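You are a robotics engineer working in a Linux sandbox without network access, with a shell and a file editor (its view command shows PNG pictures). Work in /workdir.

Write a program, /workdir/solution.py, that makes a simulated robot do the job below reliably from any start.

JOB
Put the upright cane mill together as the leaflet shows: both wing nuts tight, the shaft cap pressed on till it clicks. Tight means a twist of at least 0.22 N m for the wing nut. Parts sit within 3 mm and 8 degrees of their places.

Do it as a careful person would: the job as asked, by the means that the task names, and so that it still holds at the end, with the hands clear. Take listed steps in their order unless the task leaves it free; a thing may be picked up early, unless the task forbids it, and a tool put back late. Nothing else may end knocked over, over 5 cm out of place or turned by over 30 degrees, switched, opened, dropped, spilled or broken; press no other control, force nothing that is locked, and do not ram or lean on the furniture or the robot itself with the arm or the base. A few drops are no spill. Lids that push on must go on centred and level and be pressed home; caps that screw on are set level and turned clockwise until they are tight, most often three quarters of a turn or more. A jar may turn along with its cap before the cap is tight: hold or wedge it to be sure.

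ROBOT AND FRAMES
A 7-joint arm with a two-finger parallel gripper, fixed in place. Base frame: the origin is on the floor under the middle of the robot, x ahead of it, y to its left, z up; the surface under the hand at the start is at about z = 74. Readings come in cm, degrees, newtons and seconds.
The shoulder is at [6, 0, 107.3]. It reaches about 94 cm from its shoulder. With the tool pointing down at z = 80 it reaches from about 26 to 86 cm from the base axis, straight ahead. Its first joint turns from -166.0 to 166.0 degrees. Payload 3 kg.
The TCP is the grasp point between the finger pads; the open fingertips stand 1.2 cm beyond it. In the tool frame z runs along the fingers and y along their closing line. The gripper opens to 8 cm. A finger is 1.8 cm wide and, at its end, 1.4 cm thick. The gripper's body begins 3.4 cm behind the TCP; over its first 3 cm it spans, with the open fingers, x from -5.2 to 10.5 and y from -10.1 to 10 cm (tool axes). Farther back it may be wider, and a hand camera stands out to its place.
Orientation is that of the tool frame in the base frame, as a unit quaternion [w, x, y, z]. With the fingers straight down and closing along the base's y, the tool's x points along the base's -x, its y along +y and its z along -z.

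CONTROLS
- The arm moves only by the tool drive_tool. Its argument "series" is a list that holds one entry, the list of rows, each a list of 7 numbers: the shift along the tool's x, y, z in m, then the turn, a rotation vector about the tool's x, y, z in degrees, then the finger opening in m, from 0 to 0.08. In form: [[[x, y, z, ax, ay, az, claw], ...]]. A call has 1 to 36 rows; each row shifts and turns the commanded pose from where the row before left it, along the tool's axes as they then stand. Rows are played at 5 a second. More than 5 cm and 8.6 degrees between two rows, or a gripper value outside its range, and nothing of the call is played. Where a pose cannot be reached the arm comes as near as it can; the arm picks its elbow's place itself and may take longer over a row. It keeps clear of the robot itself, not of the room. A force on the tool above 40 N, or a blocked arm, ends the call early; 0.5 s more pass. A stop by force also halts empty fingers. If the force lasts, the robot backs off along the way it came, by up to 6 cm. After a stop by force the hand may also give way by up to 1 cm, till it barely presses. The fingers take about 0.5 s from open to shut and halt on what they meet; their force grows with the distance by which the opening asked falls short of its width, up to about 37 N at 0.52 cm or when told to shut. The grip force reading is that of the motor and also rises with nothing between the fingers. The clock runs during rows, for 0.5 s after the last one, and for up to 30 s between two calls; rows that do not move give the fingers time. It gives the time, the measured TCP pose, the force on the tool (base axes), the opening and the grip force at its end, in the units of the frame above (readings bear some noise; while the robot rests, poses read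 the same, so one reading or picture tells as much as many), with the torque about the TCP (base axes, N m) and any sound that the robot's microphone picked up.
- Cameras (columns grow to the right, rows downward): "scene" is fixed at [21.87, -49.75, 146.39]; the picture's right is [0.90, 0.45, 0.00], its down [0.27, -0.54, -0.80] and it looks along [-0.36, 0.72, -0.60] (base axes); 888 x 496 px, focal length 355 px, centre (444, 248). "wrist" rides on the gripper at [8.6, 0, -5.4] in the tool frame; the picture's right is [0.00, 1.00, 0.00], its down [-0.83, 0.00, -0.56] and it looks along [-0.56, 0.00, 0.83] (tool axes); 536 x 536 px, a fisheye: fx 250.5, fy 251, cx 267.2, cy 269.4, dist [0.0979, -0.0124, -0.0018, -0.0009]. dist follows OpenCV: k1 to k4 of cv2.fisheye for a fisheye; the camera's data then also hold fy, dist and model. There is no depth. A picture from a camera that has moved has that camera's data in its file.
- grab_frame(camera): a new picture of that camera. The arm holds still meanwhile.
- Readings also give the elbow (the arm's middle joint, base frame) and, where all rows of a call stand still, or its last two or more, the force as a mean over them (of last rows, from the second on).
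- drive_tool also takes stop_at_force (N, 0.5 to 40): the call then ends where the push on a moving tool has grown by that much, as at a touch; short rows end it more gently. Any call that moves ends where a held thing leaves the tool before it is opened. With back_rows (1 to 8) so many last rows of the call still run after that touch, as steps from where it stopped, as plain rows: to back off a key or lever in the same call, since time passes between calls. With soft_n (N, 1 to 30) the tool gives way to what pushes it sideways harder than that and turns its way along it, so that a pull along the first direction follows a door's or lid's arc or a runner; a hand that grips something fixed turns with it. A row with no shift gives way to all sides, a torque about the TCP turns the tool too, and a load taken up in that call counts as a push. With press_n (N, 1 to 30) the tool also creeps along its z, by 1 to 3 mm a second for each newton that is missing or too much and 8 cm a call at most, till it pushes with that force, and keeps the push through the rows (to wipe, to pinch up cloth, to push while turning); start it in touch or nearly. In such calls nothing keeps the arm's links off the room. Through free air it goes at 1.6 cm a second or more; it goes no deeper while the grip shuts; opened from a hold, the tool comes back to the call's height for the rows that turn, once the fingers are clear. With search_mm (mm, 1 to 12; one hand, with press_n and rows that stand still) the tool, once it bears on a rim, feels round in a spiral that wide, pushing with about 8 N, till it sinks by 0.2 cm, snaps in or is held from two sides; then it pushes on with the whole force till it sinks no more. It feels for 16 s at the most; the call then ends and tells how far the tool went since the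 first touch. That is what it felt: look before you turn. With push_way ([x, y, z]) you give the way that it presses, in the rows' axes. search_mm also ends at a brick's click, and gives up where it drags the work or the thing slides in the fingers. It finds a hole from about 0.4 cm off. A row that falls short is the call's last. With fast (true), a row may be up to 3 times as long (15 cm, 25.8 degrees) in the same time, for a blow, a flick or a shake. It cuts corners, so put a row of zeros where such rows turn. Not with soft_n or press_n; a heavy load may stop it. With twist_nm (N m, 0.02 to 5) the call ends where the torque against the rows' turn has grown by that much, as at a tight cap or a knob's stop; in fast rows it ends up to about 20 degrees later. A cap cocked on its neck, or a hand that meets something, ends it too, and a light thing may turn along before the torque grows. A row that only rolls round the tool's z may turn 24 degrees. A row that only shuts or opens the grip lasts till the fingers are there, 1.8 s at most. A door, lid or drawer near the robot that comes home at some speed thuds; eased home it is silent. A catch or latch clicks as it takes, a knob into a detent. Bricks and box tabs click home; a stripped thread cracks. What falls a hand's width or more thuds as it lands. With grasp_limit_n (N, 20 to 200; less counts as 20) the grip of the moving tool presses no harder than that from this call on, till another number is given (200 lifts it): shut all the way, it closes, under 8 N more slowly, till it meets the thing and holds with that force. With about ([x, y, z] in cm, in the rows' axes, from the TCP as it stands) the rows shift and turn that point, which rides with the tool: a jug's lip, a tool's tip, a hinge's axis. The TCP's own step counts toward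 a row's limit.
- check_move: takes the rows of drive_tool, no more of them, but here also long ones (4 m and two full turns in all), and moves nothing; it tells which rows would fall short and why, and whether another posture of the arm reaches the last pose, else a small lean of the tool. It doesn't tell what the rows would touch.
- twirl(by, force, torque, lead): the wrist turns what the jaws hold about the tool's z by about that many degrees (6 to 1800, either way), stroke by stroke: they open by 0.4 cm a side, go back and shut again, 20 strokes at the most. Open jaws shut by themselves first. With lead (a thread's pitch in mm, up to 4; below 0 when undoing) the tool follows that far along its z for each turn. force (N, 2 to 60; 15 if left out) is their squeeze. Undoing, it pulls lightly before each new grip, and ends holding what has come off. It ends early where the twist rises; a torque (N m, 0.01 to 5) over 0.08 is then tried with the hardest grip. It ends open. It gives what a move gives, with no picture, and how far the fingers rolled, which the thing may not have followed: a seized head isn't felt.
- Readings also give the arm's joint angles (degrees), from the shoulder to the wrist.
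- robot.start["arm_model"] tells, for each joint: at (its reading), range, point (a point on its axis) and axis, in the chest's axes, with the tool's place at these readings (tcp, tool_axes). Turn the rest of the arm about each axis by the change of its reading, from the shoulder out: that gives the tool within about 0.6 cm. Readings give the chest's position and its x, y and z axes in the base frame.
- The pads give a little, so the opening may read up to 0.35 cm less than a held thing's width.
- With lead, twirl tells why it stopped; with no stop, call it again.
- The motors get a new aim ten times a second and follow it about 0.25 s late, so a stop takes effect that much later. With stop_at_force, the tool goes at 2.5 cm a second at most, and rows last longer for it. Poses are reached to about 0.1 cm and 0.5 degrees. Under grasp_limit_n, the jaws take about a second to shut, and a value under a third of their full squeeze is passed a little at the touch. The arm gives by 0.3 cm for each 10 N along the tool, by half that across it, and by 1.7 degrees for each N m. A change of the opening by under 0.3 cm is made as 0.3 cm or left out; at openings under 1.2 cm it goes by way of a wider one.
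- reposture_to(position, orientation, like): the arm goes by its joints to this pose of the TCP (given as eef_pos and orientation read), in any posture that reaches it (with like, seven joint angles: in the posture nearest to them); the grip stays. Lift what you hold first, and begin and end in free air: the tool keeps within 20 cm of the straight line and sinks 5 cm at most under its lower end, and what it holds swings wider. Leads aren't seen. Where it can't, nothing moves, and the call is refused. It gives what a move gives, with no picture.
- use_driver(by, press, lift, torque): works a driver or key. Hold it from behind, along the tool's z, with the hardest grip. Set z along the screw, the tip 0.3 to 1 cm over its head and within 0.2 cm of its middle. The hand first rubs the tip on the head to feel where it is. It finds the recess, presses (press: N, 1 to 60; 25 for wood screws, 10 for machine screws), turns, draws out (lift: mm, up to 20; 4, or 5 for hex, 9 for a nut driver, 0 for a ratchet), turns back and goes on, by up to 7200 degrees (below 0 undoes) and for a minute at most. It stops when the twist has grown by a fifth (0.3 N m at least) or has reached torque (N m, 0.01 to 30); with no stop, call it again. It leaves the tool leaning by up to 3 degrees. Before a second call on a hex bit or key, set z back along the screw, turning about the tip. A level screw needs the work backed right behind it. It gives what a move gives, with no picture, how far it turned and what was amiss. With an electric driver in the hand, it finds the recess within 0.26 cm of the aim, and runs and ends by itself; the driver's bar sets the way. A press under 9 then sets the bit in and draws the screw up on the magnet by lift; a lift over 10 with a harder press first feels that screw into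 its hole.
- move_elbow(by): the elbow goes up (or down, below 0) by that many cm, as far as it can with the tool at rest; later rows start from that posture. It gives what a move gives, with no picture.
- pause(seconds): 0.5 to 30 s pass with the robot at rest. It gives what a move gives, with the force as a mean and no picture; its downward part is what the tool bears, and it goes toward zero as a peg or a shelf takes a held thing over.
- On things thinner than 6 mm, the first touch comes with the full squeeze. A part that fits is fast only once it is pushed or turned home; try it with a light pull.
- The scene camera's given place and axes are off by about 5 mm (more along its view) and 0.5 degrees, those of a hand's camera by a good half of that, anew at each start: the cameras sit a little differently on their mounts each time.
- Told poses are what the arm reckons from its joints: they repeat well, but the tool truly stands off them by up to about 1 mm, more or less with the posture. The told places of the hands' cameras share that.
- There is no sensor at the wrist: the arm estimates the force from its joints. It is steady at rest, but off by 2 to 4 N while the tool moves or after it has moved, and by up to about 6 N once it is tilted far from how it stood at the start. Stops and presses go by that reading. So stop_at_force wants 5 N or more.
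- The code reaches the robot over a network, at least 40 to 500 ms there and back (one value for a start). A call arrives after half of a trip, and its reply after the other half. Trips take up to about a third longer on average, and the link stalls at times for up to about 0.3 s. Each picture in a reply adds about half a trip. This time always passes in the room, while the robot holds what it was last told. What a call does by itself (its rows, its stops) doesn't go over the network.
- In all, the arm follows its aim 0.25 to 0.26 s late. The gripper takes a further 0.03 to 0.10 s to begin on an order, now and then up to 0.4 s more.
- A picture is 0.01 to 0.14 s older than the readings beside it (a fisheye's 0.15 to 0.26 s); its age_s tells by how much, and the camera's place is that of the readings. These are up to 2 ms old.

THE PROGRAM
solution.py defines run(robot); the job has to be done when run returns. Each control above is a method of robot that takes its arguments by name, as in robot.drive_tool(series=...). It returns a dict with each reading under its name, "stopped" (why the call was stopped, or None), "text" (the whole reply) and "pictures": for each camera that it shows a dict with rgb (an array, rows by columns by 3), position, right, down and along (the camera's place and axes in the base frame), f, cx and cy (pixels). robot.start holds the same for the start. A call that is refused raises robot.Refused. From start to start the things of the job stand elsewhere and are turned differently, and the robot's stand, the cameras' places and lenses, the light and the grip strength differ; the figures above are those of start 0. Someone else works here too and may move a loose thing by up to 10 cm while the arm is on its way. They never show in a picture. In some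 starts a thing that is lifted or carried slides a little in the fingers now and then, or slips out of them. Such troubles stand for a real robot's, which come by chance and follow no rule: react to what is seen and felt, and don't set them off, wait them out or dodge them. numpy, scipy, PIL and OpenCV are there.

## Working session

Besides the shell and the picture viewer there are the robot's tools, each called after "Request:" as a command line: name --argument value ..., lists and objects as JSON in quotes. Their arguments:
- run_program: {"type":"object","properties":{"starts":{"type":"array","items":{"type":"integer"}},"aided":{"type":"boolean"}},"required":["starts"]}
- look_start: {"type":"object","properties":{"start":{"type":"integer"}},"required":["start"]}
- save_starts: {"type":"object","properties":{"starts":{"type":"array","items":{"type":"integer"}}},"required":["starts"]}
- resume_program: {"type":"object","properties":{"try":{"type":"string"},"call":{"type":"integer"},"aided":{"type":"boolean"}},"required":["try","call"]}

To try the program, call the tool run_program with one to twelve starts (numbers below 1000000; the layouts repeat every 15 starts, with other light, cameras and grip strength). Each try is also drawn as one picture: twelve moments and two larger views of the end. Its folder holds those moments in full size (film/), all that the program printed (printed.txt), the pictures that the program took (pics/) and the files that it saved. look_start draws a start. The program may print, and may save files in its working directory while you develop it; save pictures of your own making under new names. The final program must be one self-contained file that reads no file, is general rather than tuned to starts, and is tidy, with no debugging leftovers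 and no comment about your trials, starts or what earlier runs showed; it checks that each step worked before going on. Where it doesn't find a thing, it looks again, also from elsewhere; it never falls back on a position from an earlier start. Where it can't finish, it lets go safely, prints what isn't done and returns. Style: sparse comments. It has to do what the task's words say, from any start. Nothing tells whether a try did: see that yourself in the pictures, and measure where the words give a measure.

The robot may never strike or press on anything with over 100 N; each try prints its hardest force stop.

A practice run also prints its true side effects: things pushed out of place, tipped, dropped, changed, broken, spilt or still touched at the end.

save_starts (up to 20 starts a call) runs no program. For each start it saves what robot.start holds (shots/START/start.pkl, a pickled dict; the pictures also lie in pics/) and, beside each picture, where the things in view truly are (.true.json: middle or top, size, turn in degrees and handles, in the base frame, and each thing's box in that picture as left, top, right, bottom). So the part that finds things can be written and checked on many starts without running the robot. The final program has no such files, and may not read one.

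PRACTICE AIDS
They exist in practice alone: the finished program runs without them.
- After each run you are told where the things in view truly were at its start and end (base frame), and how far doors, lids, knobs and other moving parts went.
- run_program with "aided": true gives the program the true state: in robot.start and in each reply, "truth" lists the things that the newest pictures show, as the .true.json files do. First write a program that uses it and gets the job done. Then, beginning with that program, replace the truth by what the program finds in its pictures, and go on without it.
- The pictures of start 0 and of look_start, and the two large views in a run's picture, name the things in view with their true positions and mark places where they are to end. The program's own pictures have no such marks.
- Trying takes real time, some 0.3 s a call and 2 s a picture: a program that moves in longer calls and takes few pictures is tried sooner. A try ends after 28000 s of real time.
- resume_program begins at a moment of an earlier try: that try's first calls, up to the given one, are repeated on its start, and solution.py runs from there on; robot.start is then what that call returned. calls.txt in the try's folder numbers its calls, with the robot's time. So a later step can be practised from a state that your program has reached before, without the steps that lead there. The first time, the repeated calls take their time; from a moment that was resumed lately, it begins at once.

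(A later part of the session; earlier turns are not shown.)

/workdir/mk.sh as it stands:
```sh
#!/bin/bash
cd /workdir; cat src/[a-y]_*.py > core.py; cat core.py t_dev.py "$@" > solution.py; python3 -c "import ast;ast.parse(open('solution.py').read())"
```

```bash
cd /workdir; cat src/e_arm.py src/f_plan.py src/g_grasps.py
```

```text
# ---------------------------------------------------------------- the arm

class Trouble(Exception):
    """A step did not go as planned."""


class Kinematics:
    """Works on whole batches of joint angles or poses."""

    def __init__(self, start):
        model, chest = start['arm_model'], np.array(start['chest position'])
        self.home, self.limits = np.array(model['at']), np.array(model['range'])
        self.points, self.axes = np.array(model['point']) + chest, unit(model['axis'])
        self.tool = shift(model['tcp'] + chest)
        self.tool[:3, :3] = Rotation.from_matrix(np.transpose(model['tool_axes'])).as_matrix()
        self.shoulder = self.points[0]

    def forward(self, joints):
        """Tool poses, and the points and axes of the joints."""
        T = np.tile(np.eye(4), (len(joints), 1, 1))
        points, axes = [], []
        for point, axis, angles in zip(self.points, self.axes, (joints - self.home).T):
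            points.append(T[:, :3, :3] @ point + T[:, :3, 3])
            axes.append(T[:, :3, :3] @ axis)
            step = np.tile(np.eye(4), (len(joints), 1, 1))
            step[:, :3, :3] = Rotation.from_rotvec(angles[:, None] * axis, degrees=True).as_matrix()
            step[:, :3, 3] = point - step[:, :3, :3] @ point
            T = T @ step
        return T @ self.tool, np.stack(points, 1), np.stack(axes, 1)

    def inverse(self, poses, seed=None):
        """Joint angles for the poses, and how awkward each is (inf: out of reach)."""
        poses = np.asarray(poses)
        if seed is None:
            away = poses[:, :2, 3] - self.shoulder[:2]
            azimuth = np.degrees(np.arctan2(away[:, 1], away[:, 0]))
            upright = poses[:, :3, 1] - poses[:, 2:3, 1] * (poses[:, :3, 2] - UP) / (poses[:, 2:3, 2] - 1.0001)
            yaw = np.degrees(np.arctan2(-upright[:, 0], upright[:, 1]))
            joints = np.tile([0.0, 30, 0, 95, 0, 55, 0], (len(poses), 1))
            joints[:, 0], joints[:, 6] = azimuth, wrap(azimuth - yaw + 45) - 45
        else:
            joints = np.array(np.broadcast_to(seed, (len(poses), 7)), float)
        low, high = self.limits.T + [[4], [-4]]
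        low[3] = 30
        for k in range(45):
            T, points, axes = self.forward(joints)
            turn = Rotation.from_matrix(poses[:, :3, :3] @ T[:, :3, :3].transpose(0, 2, 1)).as_rotvec()
            error = np.hstack([poses[:, :3, 3] - T[:, :3, 3], 25 * turn])
            J = np.concatenate([np.cross(axes, T[:, None, :3, 3] - points), 25 * axes], 2).transpose(0, 2, 1)
            ease = np.zeros_like(joints)
            if k < 35:
                ease[:, 2] = -0.1 * joints[:, 2]
                ease += 0.3 * (np.clip(joints, low + 15, high - 15) - joints)
            ease = np.radians(ease)
            rest = error - (J @ ease[..., None])[..., 0]
            gram = J @ J.transpose(0, 2, 1) + 4 * np.eye(6)
            step = np.degrees(ease + (J.transpose(0, 2, 1) @ np.linalg.solve(gram, rest[..., None]))[..., 0])
            step /= np.maximum(1, np.abs(step).max(1, keepdims=True) / 12)
            joints = np.clip(joints + step, low, high)
        room = np.minimum(joints - low, high - joints)
        strain = (np.clip(1 - room / 20, 0, 1) ** 2).sum(1) * 2 + np.clip(1 - joints[:, 5] / 20, 0, 2)
        strain += 0.3 * (joints[:, 2] / 45) ** 2
        return joints, np.where(np.linalg.norm(error, axis=1) < 0.15, strain, np.inf)

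    def solve(self, poses):
        """Like inverse, but tries other wrist postures where the first one is awkward."""
        joints, strain = self.inverse(poses)
        for twist in (-80, 80, -145, 145):
            again = np.flatnonzero((strain > 1) & (poses[:, 2, 2] > -0.8))
            if len(again):
                seed = np.tile([0.0, 30, 0, 110, twist, 65, 0], (len(again), 1))
                wrist = poses[again, :2, 3] - 20 * poses[again, :2, 2] - self.shoulder[:2]
                seed[:, 0] = np.degrees(np.arctan2(wrist[:, 1], wrist[:, 0]))
                roll = (np.linalg.inv(self.forward(seed)[0]) @ poses[again])
                seed[:, 6] = wrap(np.degrees(np.arctan2(roll[:, 1, 0] - roll[:, 0, 1], roll[:, 0, 0] + roll[:, 1, 1])) + 45) - 45
                other, cost = self.inverse(poses[again], seed)
                better = cost < strain[again]
                joints[again[better]], strain[again[better]] = other[better], cost[better]
        return joints, strain

    def links(self, joints):
        """Centres of balls that hold the wrist and the forearm."""
        _, (points,), (axes,) = self.forward(joints[None])
        places = [(0, -2.5), (0, 2.5), (0, 7.5), (0.15, 0), (0.15, 7), (0.3, 5.5), (0.45, 2), (0.6, 0)]
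        return points[4] + np.array(places) @ [points[3] - points[4], axes[5]]


def eased(count):
    t = np.arange(1, count + 1) / count
    return t if count < 3 else 0.5 * t + 0.25 * (1 - np.cos(np.pi * t))


class Arm:
    def __init__(self, robot, start):
        self.robot, self.kin, self.heard = robot, Kinematics(start), ''
        self.read(start)
        self.claw = self.opening
        self.mounts = [inv(self.tool) @ camera_pose(start['pictures']['wrist'])]
        self.told_mount = self.mount = self.mounts[0]
        self.tone = None

    def read(self, reply):
        w, x, y, z = reply['orientation']
        self.tool = shift(reply['eef_pos'])
        self.tool[:3, :3] = Rotation.from_quat([x, y, z, w]).as_matrix()
        self.joints, self.opening = np.array(reply['joint angles']), reply['grip_width']
        self.force, self.torque = np.array(reply['contact_force']), np.array(reply['torque'])
        self.stopped, self.text = reply['stopped'], reply['text']
        self.heard += ''.join(line for line in self.text.split('\n') if line.startswith('heard'))

    def look(self):
        picture = self.robot.grab_frame(camera='wrist')['pictures']['wrist']
        self.mounts.append(inv(self.tool) @ camera_pose(picture))
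        return View(picture, self, self.opening)

    def average_mount(self):
        """Takes the noise of the pose readings out of the camera's told place on the tool."""
        mean = shift(np.mean([T[:3, 3] for T in self.mounts], 0))
        mean[:3, :3] = Rotation.from_matrix([T[:3, :3] for T in self.mounts]).mean().as_matrix()
        self.told_mount = self.mount = mean

    def play(self, poses, claw=None, **options):
        """Drives through the poses and tells whether it got to the end."""
        self.claw = float(np.clip(self.claw if claw is None else claw, 0, 8))
        rows = []
        for A, B in zip([self.tool, *poses], poses):
            step = inv(A) @ B
            rows.append([*map(float, np.round([*step[:3, 3] / 100, *rotvec(step)], 7)), self.claw / 100])
        for i in range(0, len(rows), 36):
            try:
                self.read(self.robot.drive_tool(series=[rows[i:i + 36]], **options))
            except self.robot.Refused as refusal:
                raise Trouble(f'a move was refused: {refusal}')
            if self.stopped:
                return False
        return True

    @staticmethod
    def segment(A, B, stride=4.0, swing=8.0):
        rows = max(gap(A, B) / stride, angle_between(A, B) / swing)
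        return [between(A, B, t) for t in eased(int(rows * 1.35) + 1)]

    def line(self, T, stride=4.0, swing=8.0, rest=0, **options):
        return self.play(self.segment(self.tool, T, stride, swing) + [T] * rest, **options)

    def follow(self, path, stride=3.6, swing=7.0, rest=1, **options):
        """Drives along the poses at an even pace, gently at both ends."""
        path = [*path, path[-1]]
        steps = [max(gap(A, B) / stride, angle_between(A, B) / swing, 1e-3)
                 for A, B in zip(path, path[1:])]
        marks = np.concatenate([[0], np.cumsum(steps)])
        count = int(marks[-1]) + 3
        pace = np.minimum(1, (np.minimum(np.arange(count), np.arange(count)[::-1]) + 1) / 3)
        poses = []
        for at in np.cumsum(pace) / pace.sum() * marks[-1]:
            k = min(np.searchsorted(marks, at, 'right') - 1, len(steps) - 1)
            poses.append(between(path[k], path[k + 1], (at - marks[k]) / steps[k]))
        return self.play(poses + [path[-1]] * rest, **options)

    def settle(self, T, within=0.035, tries=4):
        """Small corrections against the friction of the joints."""
        for k in range(tries):
            turn = angle_between(self.tool, T)
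            if flat_gap(self.tool, T) < within and gap(self.tool, T) < 3 * within and turn < 0.8:
                break
            goal = between(self.tool, T, 1.0 if k == 0 or gap(self.tool, T) > 0.3 else 0.7)
            if turn < 0.5:
                goal[:3, :3] = self.tool[:3, :3]
            if not self.line(goal, 1.5):
                return False
        return gap(self.tool, T) < 0.3

    def grip(self, opening, **options):
        self.play([self.tool], opening, **options)

    def roll(self, angle, **options):
        count = int(abs(angle) / 20) + 1
        return self.play([self.tool @ rz(angle * (k + 1) / count) for k in range(count)], **options)


# ---------------------------------------------------------------- planning

LINK_RADIUS = 6.3


class Solids:
    """Distances from many points to several convex bodies at once."""

    def __init__(self, shape):
        self.planes = np.vstack([np.c_[s.normals, s.offsets] for s in shape.solids]).astype(np.float32)
        self.ends = np.cumsum([0] + [len(s.offsets) for s in shape.solids])
        self.corners = np.vstack([s.corners for s in shape.solids])

    def distance(self, points):
        if not len(points):
            return np.inf
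        d = self.planes[:, :3] @ points.T.astype(np.float32) + self.planes[:, 3:]
        return float(min(d[a:b].max(0).min() for a, b in zip(self.ends, self.ends[1:])))


HAND_SOLIDS, FINGER_SOLIDS = Solids(HAND), Solids(FINGER)


class Obstacles:
    def __init__(self, things, table):
        self.table = table
        self.points = np.vstack([np.zeros((0, 3))] + [apply(T, shape.points) for shape, T in things])

    def near(self, T, radius=38.0):
        out = Obstacles([], self.table)
        out.points = self.points[np.linalg.norm(self.points[:, :2] - T[:2, 3], axis=1) < radius]
        return out

    def room(self, tool, opening, solid=False):
        """Clearances of the hand's body and of the fingers; solid counts the gap between the fingers as filled."""
        local = apply(inv(tool), self.points)
        local = local[(np.abs(local - [2.5, 0, -12]) < [12, 15, 18]).all(1)]
        body = min(HAND_SOLIDS.distance(local), apply(tool, HAND_SOLIDS.corners)[:, 2].min() - self.table)
        local[:, 1] = np.maximum(np.abs(local[:, 1]) - opening / 2, 1.2 if solid else -9)
        fingers = FINGER_SOLIDS.distance(local[(np.abs(local - [0, 1, -1]) < [4, 5, 6]).all(1)])
        tips = min(apply(T, FINGER_SOLIDS.corners)[:, 2].min() for T in finger_poses(tool, opening)) - self.table
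        return body, fingers if tips > 0.25 else min(fingers, 3 * tips - 0.1)

    def room_for_links(self, centres):
        room = centres[:, 2].min() - self.table
        if len(self.points):
            room = min(room, np.linalg.norm(self.points[::3, None] - centres, axis=2).min())
        return room - LINK_RADIUS

    def gap_to(self, shape, T):
        local = apply(inv(T), self.points)
        local = local[((local > shape.points.min(0) - 3) & (local < shape.points.max(0) + 3)).all(1)]
        return shape.distance(local).min() if len(local) else 3.0

    def room_for_part(self, shape, T):
        return min(self.gap_to(shape, T), apply(T, shape.points)[:, 2].min() - self.table)


def tightness(body, fingers):
    if body < 0.25 or fingers < 0.08:
        return np.inf
    return 3 * max(0.0, 1 - body / 1.5) ** 2 + 1.5 * max(0.0, 1 - fingers / 0.6) ** 2


class Stances:
    """Rates tool poses that are come at from straight above; equal poses are rated once."""

    def __init__(self, kin, obstacles, poses, openings, spare=0.0):
        self.kin, self.obstacles, self.spare = kin, obstacles, spare
        keys = np.c_[np.round(np.reshape(poses, (len(poses), -1)), 2) + 0.0, openings]
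        _, first, self.index = np.unique(keys, axis=0, return_index=True, return_inverse=True)
        self.poses, self.openings = np.array(poses)[first], np.array(openings)[first]
        self.angles, self.bounds = kin.solve(self.poses)
        self.rated = np.zeros(len(first), bool)

    @property
    def costs(self):
        """Exact for the rated poses, at most that for the others."""
        return self.bounds[self.index]

    def joints(self, i):
        return self.angles[self.index[i]]

    def rate(self, i):
        """Tells whether there was anything new to work out."""
        k = self.index[i]
        if self.rated[k]:
            return False
        self.rated[k] = True
        near = self.obstacles.near(self.poses[k])
        room = np.array([near.room_for_links(self.kin.links(self.angles[k])), np.inf])
        for height in (0, 1.5, 3, 5, 8, 12, 17):
            if np.isfinite(tightness(*room)):
                room = np.minimum(room, np.subtract(near.room(raised(self.poses[k], height), self.openings[k]), self.spare))
        self.bounds[k] += tightness(*room)
        return True


def cheapest(costs, *legs):
    """The index of the cheapest choice and its cost; a leg is (stances, the stance of each choice)."""
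    while True:
        total = costs + sum(stances.costs[which] for stances, which in legs)
        i = int(np.argmin(total))
        if not np.isfinite(total[i]) or not any(stances.rate(which[i]) for stances, which in legs):
            return i, total[i]


def ladder(kin, T, joints, top):
    """Poses and joints straight up from T, drawn in toward the shoulder where the reach runs out."""
    inward = unit((kin.shoulder - T[:3, 3]) * [1, 1, 0])
    rises, pulls = np.arange(3.0, max(top - T[2, 3], 4), 3.0), (0, 0.7, 1.5, 3, 5, 8, 12)
    poses = [shift(UP * rise + inward * pull) @ T for rise in rises for pull in pulls]
    angles, strain = kin.inverse(poses, joints)
    rungs, least = [(T, joints)], 0
    for k in range(len(rises)):
        fine = [i for i in range(least, len(pulls)) if np.isfinite(strain[k * len(pulls) + i])]
        if not fine:
            break
        least = fine[0]
        rungs.append((poses[k * len(pulls) + least], angles[k * len(pulls) + least]))
    return rungs


def route(kin, obstacles, start, goal, opening, load=None, margin=2.5):
    """Tool poses that lead up, across and down again; start and goal are (pose, joints)."""
    up, down = (ladder(kin, *end, obstacles.table + 56) for end in (start, goal))
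    best = (-np.inf, None)
    for height in np.arange(max(start[0][2, 3], goal[0][2, 3]), obstacles.table + 58, 3.0):
        a, b = ([rung for rung in rungs if rung[0][2, 3] < height + 1.5] for rungs in (up, down))
        count = int(max(gap(a[-1][0], b[-1][0]) / 2.5, np.abs(a[-1][1] - b[-1][1]).max() / 6)) + 2
        joints = np.linspace(a[-1][1], b[-1][1], count)
        across = kin.forward(joints)[0]
        room = np.inf
        for T, q in zip(across, joints):
            near = obstacles.near(T)
            room = min(room, *near.room(T, opening, True), near.room_for_links(kin.links(q)) + 1.5)
            if load:
                room = min(room, near.room_for_part(load[0], T @ load[1]))
            if room <= best[0]:
                break
        if room > best[0]:
            best = (room, [rung[0] for rung in a] + list(across[1:-1]) + [rung[0] for rung in b[::-1]])
        if room >= margin:
            break
    if best[0] < 0.5:
        raise Trouble('no free way for the hand')
    return best[1]


# ---------------------------------------------------------------- ways to hold the parts

Grasp = collections.namedtuple('Grasp', 'tool width opening cost rough', defaults=[False])
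PAD = 0.91
RELEASE = 0.7
PITCHES = (0, 10, 20, 30, 40, -10, -20, -30, -40)


def hold(at, pitch=0.0, turn=0.0):
    """A tool pose in a part's frame with the pads' middle at that point; a pitch over 0 lowers the camera's side."""
    return shift(at) @ rz(turn) @ ry(-pitch) @ TOOL_DOWN @ shift(0, 0, -0.3)


def pad_drop(pitch):
    return PAD * (abs(np.cos(np.radians(pitch))) + abs(np.sin(np.radians(pitch))))


def pitch_cost(pitch):
    return abs(pitch) / 25


def grasps_above(floor, width, turns, pitches=PITCHES, at=(0, 0), play=1.2, cost=0.0):
    """Grasps whose pads stay above the height floor."""
    return [Grasp(hold([*at, floor + pad_drop(pitch)], pitch, turn), width, min(8.0, width + play), cost + pitch_cost(pitch))
            for pitch in pitches for turn in turns]


ROUND, FLATS = np.arange(0, 360, 15), np.arange(30, 360, 60)


def wing_grasps(T):
    """Grasps across the wing tips of a nut that lies on them; the pads reach down to the table."""
    grasps, tip = [], apply(T, [0, 0, 1.78])
    floor = apply(T, SHAPES['nut'].points)[:, 2].min()
    for pitch, turn in ((-38, 0), (-45, 0), (-31, 0), (30, 180), (0, 0), (0, 180), (-20, 0), (20, 180), (20, 0), (-20, 180)):
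        tool = hold([0, 0, 0], pitch, heading(T[:3, 2]) + turn)
        corner = apply(tool, [0.92 * np.sign(pitch), 0, 1.22])
        tool = shift([*tip[:2], floor + 0.12] - corner) @ tool
        grasps.append(Grasp(inv(T) @ tool, 4.3, 5.6, 0.3 * (pitch != -38)))
    return grasps


def lying_grasps(thing):
    """Grasps across the drum or the shaft of a roller that does not stand."""
    turn = heading(thing.pose[2, :3]) + 180
    places = [(z, 4.86, opening, range(54, 127, 6), abs(z - 5.6) / 3 + (7.5 - opening) / 2)
              for z in (5.0, 5.8, 6.6) for opening in (7.5, 6.0)]
    if thing.kind == 'short':
        places.append((9.3, 1.67, 3.4, range(30, 61, 6), 0.3))
    places += [(9.0, 1.67, 3.4, range(84, 127, 6), 3.0), (11.0, 1.38, 3.2, range(78, 127, 6), 4.5)]
    return [Grasp(hold([0, 0, z], side * pitch, turn + 90 * (1 - side)), width, opening, cost + pitch / 100)
            for z, width, opening, pitches, cost in places for pitch in pitches for side in (1, -1)]


def pinches(nut):
    """Rough grasps along the axis of a lying nut, good enough to move it on the table."""
    points, grasps = apply(nut.pose, nut.shape.points), []
    for side, skew in itertools.product((90, 270), (0, 10, -10, 20, -20)):
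        turn = heading(nut.pose[:3, 2]) + side + skew
        along, across, _ = apply(rz(-turn), points - nut.core).T
        across = across[np.abs(along) < PAD]
        middle, width = nut.core + toward(turn + 90) * (across.max() + across.min()) / 2, np.ptp(across)
        for pitch in (0, 15, 30, -15, -30, -45):
            tool = hold([*middle[:2], points[:, 2].min() + 0.15 + pad_drop(pitch)], pitch, turn)
            grasps.append(Grasp(inv(nut.pose) @ tool, width, width + 1.0, 0.9 + pitch_cost(pitch) / 2 + (skew / 15) ** 2, True))
    return grasps


def pivots(thing, axis):
    """Rough grasps that close along a level axis, so that the thing can be turned about it."""
    grasps = []
    for turn, pitch, aside, back in itertools.product((90, 270), (-55, -45, -35, -20, 0, 20, 30), (0, 0.5, -0.5), (0, 0.55)):
        tool = inv(thing.pose) @ hold(thing.core, pitch, heading(axis) + turn) @ shift(aside, 0, -back)
        x, y, z = apply(inv(tool), thing.shape.points).T
        width = np.ptp(y[np.maximum(np.abs(x), np.abs(z - 0.3)) < PAD])
        grasps.append(Grasp(tool, width, width + 1.2, pitch_cost(pitch) / 3 + abs(aside) + back / 2, True))
    return grasps


def presses(thing):
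    """Poses in which the shut fingertips rest on top of a thing."""
    points = apply(thing.pose, thing.shape.points)
    top = points[points[:, 2] > points[:, 2].max() - 0.15].mean(0)
    if thing.kind == 'plate':
        top += 2.55 * thing.pose[:3, 0]
    grasps = []
    for turn, pitch, aside in itertools.product(ROUND, (0, 15, -15, 30, -30), (0, 0.4, -0.4)):
        tool = hold([0, 0, 0], pitch, turn)
        edge = apply(tool, [0.92 * np.sign(pitch) if pitch else aside, 0, 1.22])
        if not (pitch and aside):
            grasps.append(Grasp(inv(thing.pose) @ shift(top - edge) @ tool, 0.0, 0.0, 0.5 * abs(aside) + 2 * pitch_cost(pitch)))
    return grasps


def grasps_for(thing):
    kind = thing.kind
    if kind == 'bush':
        return grasps_above(1.55, 2.96, ROUND)
    if kind == 'gear':
        return grasps_above(1.35, 2.6, FLATS, play=1.4) + grasps_above(1.35, 2.96, FLATS - 30, cost=0.3)
    if kind == 'cap':
        return grasps_above(0.35, 2.25, ROUND)
    if kind == 'plate':
        return [grasp for x in (0, 1, 2, 3.2, -1, -2, -3.2)
                for grasp in grasps_above(0.15, 4.64, (0, 180), at=(x, 0), cost=abs(x) / 2)]
    if kind == 'crank':
        return grasps_above(2.0, 1.75, (0, 180), at=(6.5, 0), play=2.0)
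    if kind == 'nut':
        return wing_grasps(thing.pose) if tilt_of(thing.pose) > 45 else grasps_above(0.9, 4.3, (90, 270))
    if thing.lying:
        return lying_grasps(thing)
    return grasps_above(8.75, 1.55, FLATS, play=2.0) if kind == 'short' else grasps_above(12.85, 1.1, FLATS, play=2.4)


def rough_grasps(thing):
    return grasps_for(thing) + (pinches(thing) if thing.kind == 'nut' and tilt_of(thing.pose) > 45 else [])
```

```bash
cd /workdir; cat src/h_world.py src/j_look.py
```

```text
# ---------------------------------------------------------------- the work place

Seat = collections.namedtuple('Seat', 'kind x z turns entry base')
Move = collections.namedtuple('Move', 'grasp goal goals from_joints to_joints cost')
SIDES, MESH = (-PITCH, PITCH), 60 / TEETH
STEPS = [[Seat('bush', x, 4.2, ROUND, 1.4, 'frame') for x in (0, *SIDES)],
         [Seat('long', 0, 4.4, range(0, 360, 60), 2.0, 'bush')],
         [Seat('short', x, 4.4, np.arange(MESH, 360, 60), 5.9, 'bush') for x in SIDES],
         [Seat('gear', 0, 12.4, (0, 180), 9.4, 'long')],
         [Seat('gear', x, 12.4, (MESH + 60, MESH + 240), 5.3, 'short') for x in SIDES],
         [Seat('plate', 0, POST_Z, (0, 180), 6.9, 'frame')],
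         [Seat('bush', x, POST_Z, ROUND, 2.8 if x else 6.9, 'plate') for x in (0, *SIDES)],
         [Seat('nut', x, 16.95, ROUND, 0.95, 'frame') for x in (POST_X, -POST_X)],
         [Seat('crank', 0, 17.0, (0,), 4.7, 'long')],
         [Seat('cap', 0, 20.45, ROUND, 1.2, 'long')]]
SEATS = [seat for step in STEPS for seat in step]
GROUPS = [['leaflet'], ['rack'], ['crank'], ['plate'], ['gear'] * 3, ['bush'] * 6, ['cap'], ['long', 'short', 'short'], ['nut'] * 2]


def last_seat(thing):
    return [seat for seat in SEATS if seat.kind == thing.kind][-1]


@functools.lru_cache(None)
def padded(kind):
    """A standing roller topples at a touch, so the hand keeps clear of a stouter shape."""
    shape = Shape(grain=0.5)
    for solid in SHAPES[kind].solids:
        shape.body(solid.corners + 0.4 * unit(solid.corners * [1, 1, 0]))
    return shape


def tilt_axis(thing):
    axis = np.cross(UP, thing.pose[:3, 2])
    return unit(axis if np.linalg.norm(axis) > 1e-3 else thing.pose[:3, 0])


def tipped(thing, tilt, axis=None):
    """The thing turned the shortest way to that tilt, on the floor z = 0 with its core over the origin."""
    T = spin((tilt_axis(thing) if axis is None else axis) * (tilt - tilt_of(thing.pose))) @ thing.pose
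    T = shift(-apply(T, LOOKS[thing.kind].core)) @ T
    return raised(T, -apply(T, thing.shape.corners)[:, 2].min())


class World:
    """The things on the table and the plans to move them. A goal is a pair of a pose and its cost."""

    def __init__(self, kin):
        self.kin, self.things = kin, []
        self.cells = self.on_table = None

    @property
    def frame(self):
        return self.things[0].pose

    def loose(self, kind=None):
        return [thing for thing in self.things if not thing.seated and thing.kind not in FIXTURES and kind in (None, thing.kind)]

    def shapes(self, *without):
        return [(thing.shape, thing.pose) for thing in self.things if thing not in without]

    def around(self, point, *without, radius=22.0):
        return [thing for thing in self.things if thing not in without
                and thing.shape.distance(apply(inv(thing.pose), point)) < radius]

    def blockers(self, point, *without):
        return [(thing.shape, thing.pose) for thing in self.around(point, *without, radius=14.0)]

    def obstacles(self, *without):
        return Obstacles([(padded(thing.kind) if thing.kind in ROLLERS and not thing.seated and tilt_of(thing.pose) < 30
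                           else thing.shape, thing.pose) for thing in self.things if thing not in without], TABLE)

    def seated_in(self, seat):
        place = self.frame @ shift(seat.x, 0, seat.z)
        return next((thing for thing in self.things if thing.seated and thing.kind == seat.kind and gap(thing.pose, place) < 1.2), None)

    def done(self, seat):
        thing = self.seated_in(seat)
        return thing is not None and (thing.tight or seat.kind != 'nut')

    def open_seats(self):
        """The empty seats of the step in hand."""
        return next(filter(None, ([seat for seat in step if not self.done(seat)] for step in STEPS)), [])

    def seat_goals(self, seat, turns=None):
        return [(self.frame @ shift(seat.x, 0, seat.z) @ rz(turn), 0.0) for turn in (seat.turns if turns is None else turns)]

    def inner_cells(self, margin, stride=1):
        inner = ndimage.distance_transform_edt(np.pad(self.on_table, 1))[1:-1, 1:-1] * CELL > margin
        return self.cells[::stride, ::stride][inner[::stride, ::stride]]

    def spare_spots(self, thing, count):
        """Roomy places on the table and their costs."""
        taken = np.vstack([apply(T, shape.points) for shape, T in self.shapes(thing)])
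        spots = self.inner_cells(8, 5)
        reach = np.linalg.norm((spots - self.kin.shoulder)[:, :2], axis=1)
        room = cKDTree(taken[:, :2]).query(spots[:, :2])[0]
        costs = np.maximum(0, 13 - room) / 4 + np.maximum(0, np.abs(reach - 58) - 8) / 8 + np.linalg.norm(spots - thing.core, axis=1) / 60
        costs[room < min(np.linalg.norm(thing.shape.points - LOOKS[thing.kind].core, axis=1).max(), 4) + 2.5] = np.inf
        found = []
        while len(found) < count and np.isfinite(costs.min()):
            found.append((spots[costs.argmin()], costs.min()))
            costs[np.linalg.norm(spots - found[-1][0], axis=1) < 8] = np.inf
        return found

    def spare_places(self, thing, tilt, count):
        """Pairs of a pose on the table for tipped(thing, tilt) and its cost."""
        obstacles, rest = self.obstacles(thing), tipped(thing, tilt)
        places = [(shift(spot) @ rz(turn), cost) for spot, cost in self.spare_spots(thing, count) for turn in range(0, 360, 30)]
        return [(T, cost) for T, cost in places if obstacles.near(T).gap_to(thing.shape, T @ rest) > 1.5]

    def later(self, seat):
        """The work place as it will be when the turn of a seat has come."""
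        world = copy.copy(self)
        world.things = list(self.things)
        for other in SEATS[:SEATS.index(seat)]:
            if not self.seated_in(other):
                ghost = Thing(other.kind, self.seat_goals(other)[0][0])
                ghost.seated = True
                world.things = [thing for thing in world.things if thing.seated or thing.kind != other.kind or other.kind == seat.kind]
                world.things.append(ghost)
        return world

    def plan(self, thing, goals, grasps=None, without=(), held=False):
        """The cheapest way to take a thing to one of the goals, or None."""
        if not goals:
            return None
        own, usable, costs = Obstacles([(thing.shape, np.eye(4))], -np.inf), [], []
        for grasp in grasps_for(thing) if grasps is None else grasps:
            if held or (thing.pose @ grasp.tool)[2, 2] < -0.5 and (goals[0][0] @ grasp.tool)[2, 2] < 0:
                room = min(own.room(shift(T[2, :3] * height) @ grasp.tool, 8)[0]
                           for T in (thing.pose, goals[0][0]) for height in (0, 3, 6))
                if held or np.isfinite(tightness(room + 0.5, np.inf)):
                    usable.append(grasp)
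                    failed = sum(gap(T, thing.pose @ grasp.tool) < 1.5 and angle_between(T, thing.pose @ grasp.tool) < 25
                                 for T in thing.failures)
                    costs.append(0 if held else grasp.cost + tightness(room + 0.5, np.inf) + 1.5 * failed)
        if not usable:
            return None
        obstacles = self.obstacles(thing, *without)
        which, where = np.indices((len(usable), len(goals))).reshape(2, -1)
        picks = Stances(self.kin, obstacles, [thing.pose @ grasp.tool for grasp in usable], [grasp.opening for grasp in usable])
        if not held:
            keep = np.isfinite(picks.costs[which])
            which, where = which[keep], where[keep]
            if not keep.any():
                return None
        places = Stances(self.kin, obstacles, [goals[k][0] @ usable[g].tool for g, k in zip(which, where)],
                         [usable[g].width + RELEASE for g in which])
        legs = [(places, np.arange(len(which)))] if held else [(picks, which), (places, np.arange(len(which)))]
        i, cost = cheapest(np.array(costs)[which] + np.array([cost for _, cost in goals])[where], *legs)
        if np.isfinite(cost):
            return Move(usable[which[i]], goals[where[i]][0], goals, picks.joints(which[i]), places.joints(i), cost)

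    def sits_in(self, thing, seat):
        return tilt_of(thing.pose) < 5 and gap(thing.pose, self.seat_goals(seat)[0][0]) < 0.5

    def to_seat(self, thing, seat, without=()):
        goals = self.seat_goals(seat, ROUND if thing.lying else None)
        if self.sits_in(thing, seat):
            goals = [min(goals, key=lambda goal: angle_between(goal[0], thing.pose))]
        if not thing.lying or thing.kind in ROLLERS:
            return self.plan(thing, goals, without=without)

    def onward_cost(self, thing, pose, seat):
        move = self.later(seat).to_seat(Thing(thing.kind, pose), seat, (thing,))
        return move.cost if move else np.inf

    def fetcher(self, thing, seat):
        """A planner that takes a thing to a spare place from where it can go on to its seat."""
        tilt = tilt_of(thing.pose) if thing.kind == 'nut' else 90 * thing.lying
        places, known = [], {}
        for T, cost in self.spare_places(thing, tilt, 2):
            key = (T if tilt or thing.kind in ('plate', 'crank') else T[:, 3]).tobytes()
            if key not in known:
                known[key] = self.onward_cost(thing, T @ tipped(thing, tilt), seat)
            if np.isfinite(known[key]):
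                places.append((T, cost + known[key]))

        def planner():
            rest = tipped(thing, tilt)
            return self.plan(thing, [(T @ rest, cost) for T, cost in places], rough_grasps(thing))
        return planner

    def righter(self, thing):
        """A planner that turns a fallen bush, gear or cap a quarter turn toward upright."""
        places = self.spare_places(thing, 90, 2)

        def planner():
            over = tilt_of(thing.pose) > 135
            leans = (0, 5) if over and thing.kind == 'gear' else (0, 8, 15)
            moves = [self.plan(thing, [(T @ tipped(thing, 90 * over + lean, axis), cost + lean / 12)
                                       for lean in leans for T, cost in places], pivots(thing, axis))
                     for axis in (ring(1, 8) if tilt_of(thing.pose) > 179 else [tilt_axis(thing)])]
            return min(filter(None, moves), key=lambda move: move.cost, default=None)
        return planner

    def put_away(self, thing, grip, width):
        """The cheapest way to put the held thing on the table, if need be from a little above it."""
        tilts = (0, 90) if thing.kind in ROLLERS else (0, tilt_of(thing.pose))
        goals = [(raised(T @ tipped(thing, tilt), height), cost + k + 3 * height) for k, tilt in enumerate(tilts)
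                 for T, cost in self.spare_places(thing, tilt, 3) for height in (0, 0.4, 1.0)]
        return self.plan(thing, goals, [Grasp(inv(grip), width, width + RELEASE, 0, True)], held=True)

    def can_take(self, thing, pose, without=()):
        """The cost of taking a thing up if it lay at that pose."""
        ghost = Thing(thing.kind, pose)
        move = self.plan(ghost, [(pose, 0.0)], rough_grasps(ghost), (thing, *without))
        return move.cost if move else np.inf

    def dragger(self, thing):
        """A planner that slides a thing over the table to where it has more room."""
        others, slides = self.obstacles(thing).near(thing.pose), []
        taken, points = cKDTree(others.points[:, :2]), apply(thing.pose, thing.shape.points)
        middle = points[np.linalg.norm(points - thing.core, axis=1) < 3.5]
        inner, tight = cKDTree(self.inner_cells(3.5)[:, :2]), min(others.gap_to(thing.shape, thing.pose), 0.3)
        for way in ring(1, 16):
            for slide in np.arange(1, 11)[:, None] * way:
                core = thing.core + slide
                if others.gap_to(thing.shape, shift(slide) @ thing.pose) < tight - 0.05 or inner.query(core[:2])[0] > CELL:
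                    break
                room, reach = taken.query((middle + slide)[:, :2])[0].min(), np.linalg.norm((core - self.kin.shoulder)[:2])
                slides.append((slide, max(0, 6 - room) + np.linalg.norm(slide) / 6 + max(0, reach - 75) / 3))
        chosen = []
        for slide, cost in sorted(slides, key=lambda slide: slide[1]):
            if len(chosen) < 8 and all(np.linalg.norm(slide - other) > 1.9 for other, _ in chosen):
                chosen.append((slide, cost + min(6, self.can_take(thing, shift(slide) @ thing.pose) / 2)))
        return lambda: self.plan(thing, [(shift(slide) @ thing.pose, cost) for slide, cost in chosen], presses(thing))


# ---------------------------------------------------------------- looking round

def green_bearing(view, shoulder):
    """The bearing of the dark green parts as seen from the shoulder, or None."""
    red, green, blue = cv2.GaussianBlur(view.rgb, (0, 0), 1).transpose(2, 0, 1) + 4.0
    mask = ndimage.binary_opening((green > 1.4 * red) & (green > 1.12 * blue) & (green < 130), iterations=2)
    points = view.on_level(np.argwhere(mask)[:, ::-1], TABLE + 3) - shoulder
    points = points[np.hypot(points[:, 0], points[:, 1]) < 85]
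    return heading(np.median(points, 0)) if len(points) > 300 else None


class Surveyor:
    """Moves the hand through free air and keeps the picture of the work place up to date."""

    def __init__(self, robot, arm):
        self.robot, self.arm, self.kin = robot, arm, arm.kin
        self.world = World(self.kin)
        self.held = self.grip = self.width = self.aimed = self.bearing = None

    def travel(self, T, joints=None, claw=None):
        arm = self.arm
        joints = (self.kin.solve(T[None]) if joints is None else self.kin.inverse([T], joints))[0][0]
        load = self.held and (self.held.shape, self.grip)
        obstacles, widest = self.world.obstacles(self.held), max(arm.opening, claw or 0)
        path = route(self.kin, obstacles, (arm.tool, arm.joints), (T, joints), widest, load)
        clear = 0
        while claw is not None and clear < len(path) - 1 and min(obstacles.room(path[clear], widest, True)) < 0.6:
            clear += 1
        if clear and not arm.follow(path[:clear + 1], rest=0) or not arm.follow(path[clear:], claw=claw):
            raise Trouble(f'stopped on the way: {arm.stopped}')
        self.note(f'    travel {arm.joints.round()} for {joints.round()} off {gap(arm.tool, T):.2f} {angle_between(T, arm.tool):.1f} {(arm.stopped or "")[:50]}')
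        if gap(arm.tool, T) > 1.0 or angle_between(T, arm.tool) > 5:
            raise Trouble('the arm fell short of its goal')

    def look_from(self, offset, reach, height=34.0):
        bearing = self.bearing + offset
        self.travel(shift(*self.kin.shoulder[:2], TABLE + height) @ rz(bearing) @ shift(reach, 0, 0) @ TOOL_DOWN, claw=8)
        return self.arm.look()

    def sweep(self):
        stations = [(offset, 68 if offset % 30 == 0 else 50) for offset in range(-45, 46, 15)]
        if wrap(heading(self.arm.tool[:3, 3] - self.kin.shoulder) - self.bearing) > 0:
            stations.reverse()
        return [self.look_from(*station) for station in stations]

    def find_bearing(self):
        pictures = self.robot.start['pictures']
        for view in (View(pictures['wrist'], self.arm), View(pictures['scene'])):
            found = green_bearing(view, self.kin.shoulder)
            if found is not None:
                return found
        self.bearing = heading(self.arm.tool[:3, 3] - self.kin.shoulder)
        for offset in (0, 50, -50):
            found = green_bearing(self.look_from(offset, 50), self.kin.shoulder)
            if found is not None:
                return found
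        raise Trouble('the mill is not in sight')

    def inspect(self, point, count=2, lowest=15):
        """Close pictures of a point from different sides."""
        poses = np.array([shift(*point[:2], TABLE + height) @ rz(yaw) @ shift(-back, 0, 0) @ ry(-pitch) @ TOOL_DOWN
                          for yaw in range(0, 360, 30) for back, pitch in ((0, 0), (7, 0), (13, 15))
                          for height in (max(point[2] - TABLE + 10, lowest), lowest + 6, lowest + 12)])
        stances = Stances(self.kin, self.world.obstacles(), poses, np.full(len(poses), 8.0), spare=2.0)
        eyes = (poses @ self.arm.mount)[:, :3, 3]
        targets = point + ring(1.0, 6, 0.5)
        hidden = [np.any([shape.hides(apply(inv(T), targets), apply(inv(T), eye)) for shape, T in self.world.shapes()
                          if 0 < shape.distance(apply(inv(T), point[None]))[0] - 0.3 < 20] or [targets[:, 0] > np.inf], 0).mean()
                  for eye in eyes]
        costs, views = np.linalg.norm(eyes - point, axis=1) / 8 + 3 * np.array(hidden), []
        for _ in range(count):
            turning = np.abs(stances.angles[stances.index] - self.arm.joints).max(1) / 150
            i, cost = cheapest(costs + turning, (stances, np.arange(len(poses))))
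            if np.isfinite(cost):
                self.travel(poses[i], stances.joints(i), claw=8)
                views.append(self.arm.look())
                costs += 3 * ramp(unit(eyes - point) @ unit(eyes[i] - point), 0.6, 1)
        return views

    def scan(self, views, around=None, radius=15.0, skip=()):
        cells, allowed = self.world.cells, self.world.on_table
        for point in skip:
            allowed = allowed & (np.linalg.norm((cells - point)[..., :2], axis=-1) > 3)
        if around is not None:
            near = np.linalg.norm((cells - around)[..., :2], axis=-1) < radius
            box = ndimage.find_objects(near.astype(int))[0] if near.any() else np.s_[:, :]
            cells, allowed = cells[box], (allowed & near)[box]
        scan = Scan(views, cells, allowed)
        for thing in self.world.things:
            if around is None or thing.shape.distance(apply(inv(thing.pose), around)) < radius + 15:
                scan.add(thing.kind, thing.pose)
        return scan

    def take_stock(self):
        world, arm = self.world, self.arm
        self.bearing = self.find_bearing()
        views = self.sweep()
        arm.average_mount()
        arm.tone = table_tone(views)
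        grid = np.mgrid[18:98:CELL, -75:75:CELL, 0:1].transpose(1, 2, 3, 0)[:, :, 0]
        world.cells = apply(shift(*self.kin.shoulder[:2], TABLE) @ rz(self.bearing), grid)
        world.on_table = np.linalg.norm(grid, axis=-1) < 95
        top = self.scan(views).table_outline()
        world.on_table = Solid(np.vstack([top - 9 * UP, top + 9 * UP])).distance(world.cells) < 0
        world.things = self.scan(views).search(['frame'])
        if not world.things:
            raise Trouble('the frame of the mill is not in sight')
        fitted = [[FRAME, world.frame]]
        calibrate(arm, views, fitted, fingers=False)
        find_pads(arm, views)
        calibrate(arm, views, fitted, reaches=(4, 3, 2, 1.5, 1.5))
        world.things[0].pose = fitted[0][1]
        scan = self.scan(views)
        for kinds in GROUPS:
            world.things += scan.search(kinds, RACK_Z if kinds == ['crank'] else 0.0)
        self.recalibrate(views)
        inspected = []
        for kinds in sorted(GROUPS, key=lambda kinds: kinds[0] not in ROLLERS):
            self.make_sure(kinds, views, inspected)
        views += self.inspect(apply(world.frame, UP * BOSS_Z), 2)
        self.recalibrate(views)
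        for thing in world.loose():
            blockers = world.blockers(thing.core, thing)
            for doubt in (0.2,) if thing.sure or thing.kind not in ROLLERS else (0.8, 0.4):
                refit(thing, best_views(views, thing.core, blockers, 4 if thing.sure else 7), blockers, doubt)

    def recalibrate(self, views):
        things = [thing for thing in self.world.things
                  if thing.kind == 'frame' or thing.kind in ('bush', 'plate', 'short') and thing.sure]
        fitted = [[thing.shape, thing.pose] for thing in things]
        calibrate(self.arm, views, fitted, reaches=(4, 3, 2, 1.5))
        for thing, (_, T) in zip(things, fitted):
            thing.pose = T

    def make_sure(self, kinds, views, inspected):
        """Looks closer at doubtful finds, and from elsewhere for missing ones."""
        world = self.world
        elsewhere = [world.frame @ [x, y, 1.0, 1] for x, y in ((-6, 9), (6, -9), (6, 9), (-6, -9), (-25, 0), (25, 0))]
        for _ in range(4):
            group = [thing for thing in world.things if thing.kind in kinds and not thing.seated]
            doubts = [thing.core for thing in group if not thing.sure
                      and all(np.linalg.norm(thing.core - point) > 3 for point in inspected)]
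            if not doubts and len(group) == len(kinds):
                return
            for point in doubts or [elsewhere.pop(0)[:3] for _ in range(min(2, len(elsewhere)))]:
                views += self.inspect(point, 3 if kinds[0] in ROLLERS else 2)
                inspected.append(point)
            world.things = [thing for thing in world.things if thing not in group]
            world.things += self.scan(views).search(kinds, RACK_Z if kinds == ['crank'] else 0.0)

    def colour_at(self, thing, view):
        """How much of the thing's colour a picture shows in its place, or None if that is hidden."""
        points = apply(thing.pose, probes(thing.kind)[0])
        seen = view.sees(points, self.world.blockers(thing.core, thing))
        if seen.mean() > 0.3:
            return view.sample(view.project(points[seen]), colours(view)[LOOKS[thing.kind].colours[0]]).mean() / 255

    def seems_gone(self, thing, view):
        colour = self.colour_at(thing, view)
        return colour is not None and colour < 0.25 and edge_share(
            thing.shape, thing.pose, [view], self.world.blockers(thing.core, thing)) < 0.25

    def find_again(self, thing, point):
        """Looks for a thing that has been moved or has fallen, first near a point and then all over the table."""
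        world, skip = self.world, []
        self.note(f'looking for the {thing.kind} near {point.round(1)}')
        if thing in world.things:
            world.things.remove(thing)
        point = np.array([*point[:2], TABLE])
        views = self.inspect(point, 2, lowest=26)
        for radius in (16.0, 32.0, 200.0):
            if radius > 100:
                views += self.sweep()
            for _ in range(4):
                best = self.likeliest(thing.kind, views, point, radius, skip)
                self.note(f'  {radius} {best and (best.core.round(1), round(tilt_of(best.pose)), f"{best.score:.2f} {best.share:.2f}")}')
                if best is None:
                    break
                if sum(np.linalg.norm(view.eye - best.core) < 24 for view in views) < 2:
                    world.things.append(best)
                    try:
                        views += self.inspect(best.core, 2)
                    finally:
                        world.things.remove(best)
                    best = self.likeliest(thing.kind, views, best.core, 6.0, skip) or best
                    self.note(f'  close {(best.core.round(1), round(tilt_of(best.pose)), f"{best.score:.2f} {best.share:.2f}")}')
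                if best.score + best.share > 1.3:
                    thing.pose, thing.score, thing.seated = best.pose, best.score, False
                    blockers = world.blockers(thing.core)
                    refit(thing, best_views(views, thing.core, blockers), blockers, 0.2)
                    world.things.append(thing)
                    return views
                skip.append(best.core)
        raise Trouble(f'a {thing.kind} is nowhere in sight')

    def likeliest(self, kind, views, point, radius, skip):
        """The best find on the table, on the rack or on the mill, or None."""
        world, found = self.world, []
        floors = [(0.0, None), (RACK_Z, 'rack'), (TRAY_Z, 'frame')]
        floors += [(POST_Z + 1.4, 'plate')] * any(thing.kind == 'plate' and thing.seated for thing in world.things)
        for floor, base in floors:
            scan = self.scan(views, point, radius, skip)
            for thing in world.things:
                if thing.kind == base:
                    scan.allowed = scan.allowed & (thing.shape.distance(apply(inv(thing.pose), scan.cells + UP * (floor - 0.1))) < 0.3)
            if not floor:
                found += [scan.on_axis(kind, world.seat_goals(seat)[0][0], seat.entry) for seat in world.open_seats()
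                          if seat.kind == kind and np.linalg.norm((world.seat_goals(seat)[0][0][:3, 3] - point)[:2]) < radius]
            if scan.allowed.any():
                found += scan.search([kind], floor)
        found = [thing for thing in found if thing.score > 0.8 and all(np.linalg.norm(thing.core - at) > 1 for at in skip)]
        return max(found, key=lambda thing: thing.score, default=None)

    def review(self, point, views):
        """After a fall, looks whether the parts round about are still in their places."""
        for thing in self.world.around(point, radius=25.0):
            if thing.kind not in FIXTURES and all(self.seems_gone(thing, view) for view in
                                                  best_views(views, thing.core, self.world.blockers(thing.core, thing), 2)):
                self.find_again(thing, thing.core)

    def note(self, text):
        pass
```

```bash
cd /workdir; ./mk.sh; ls runs | tail -3; df -h /workdir | tail -1; du -sh runs
```

```text
030_start55
030_start58
030_start59
/dev/vda        252G  4.5G   77G   6% /
3.1G	runs
```

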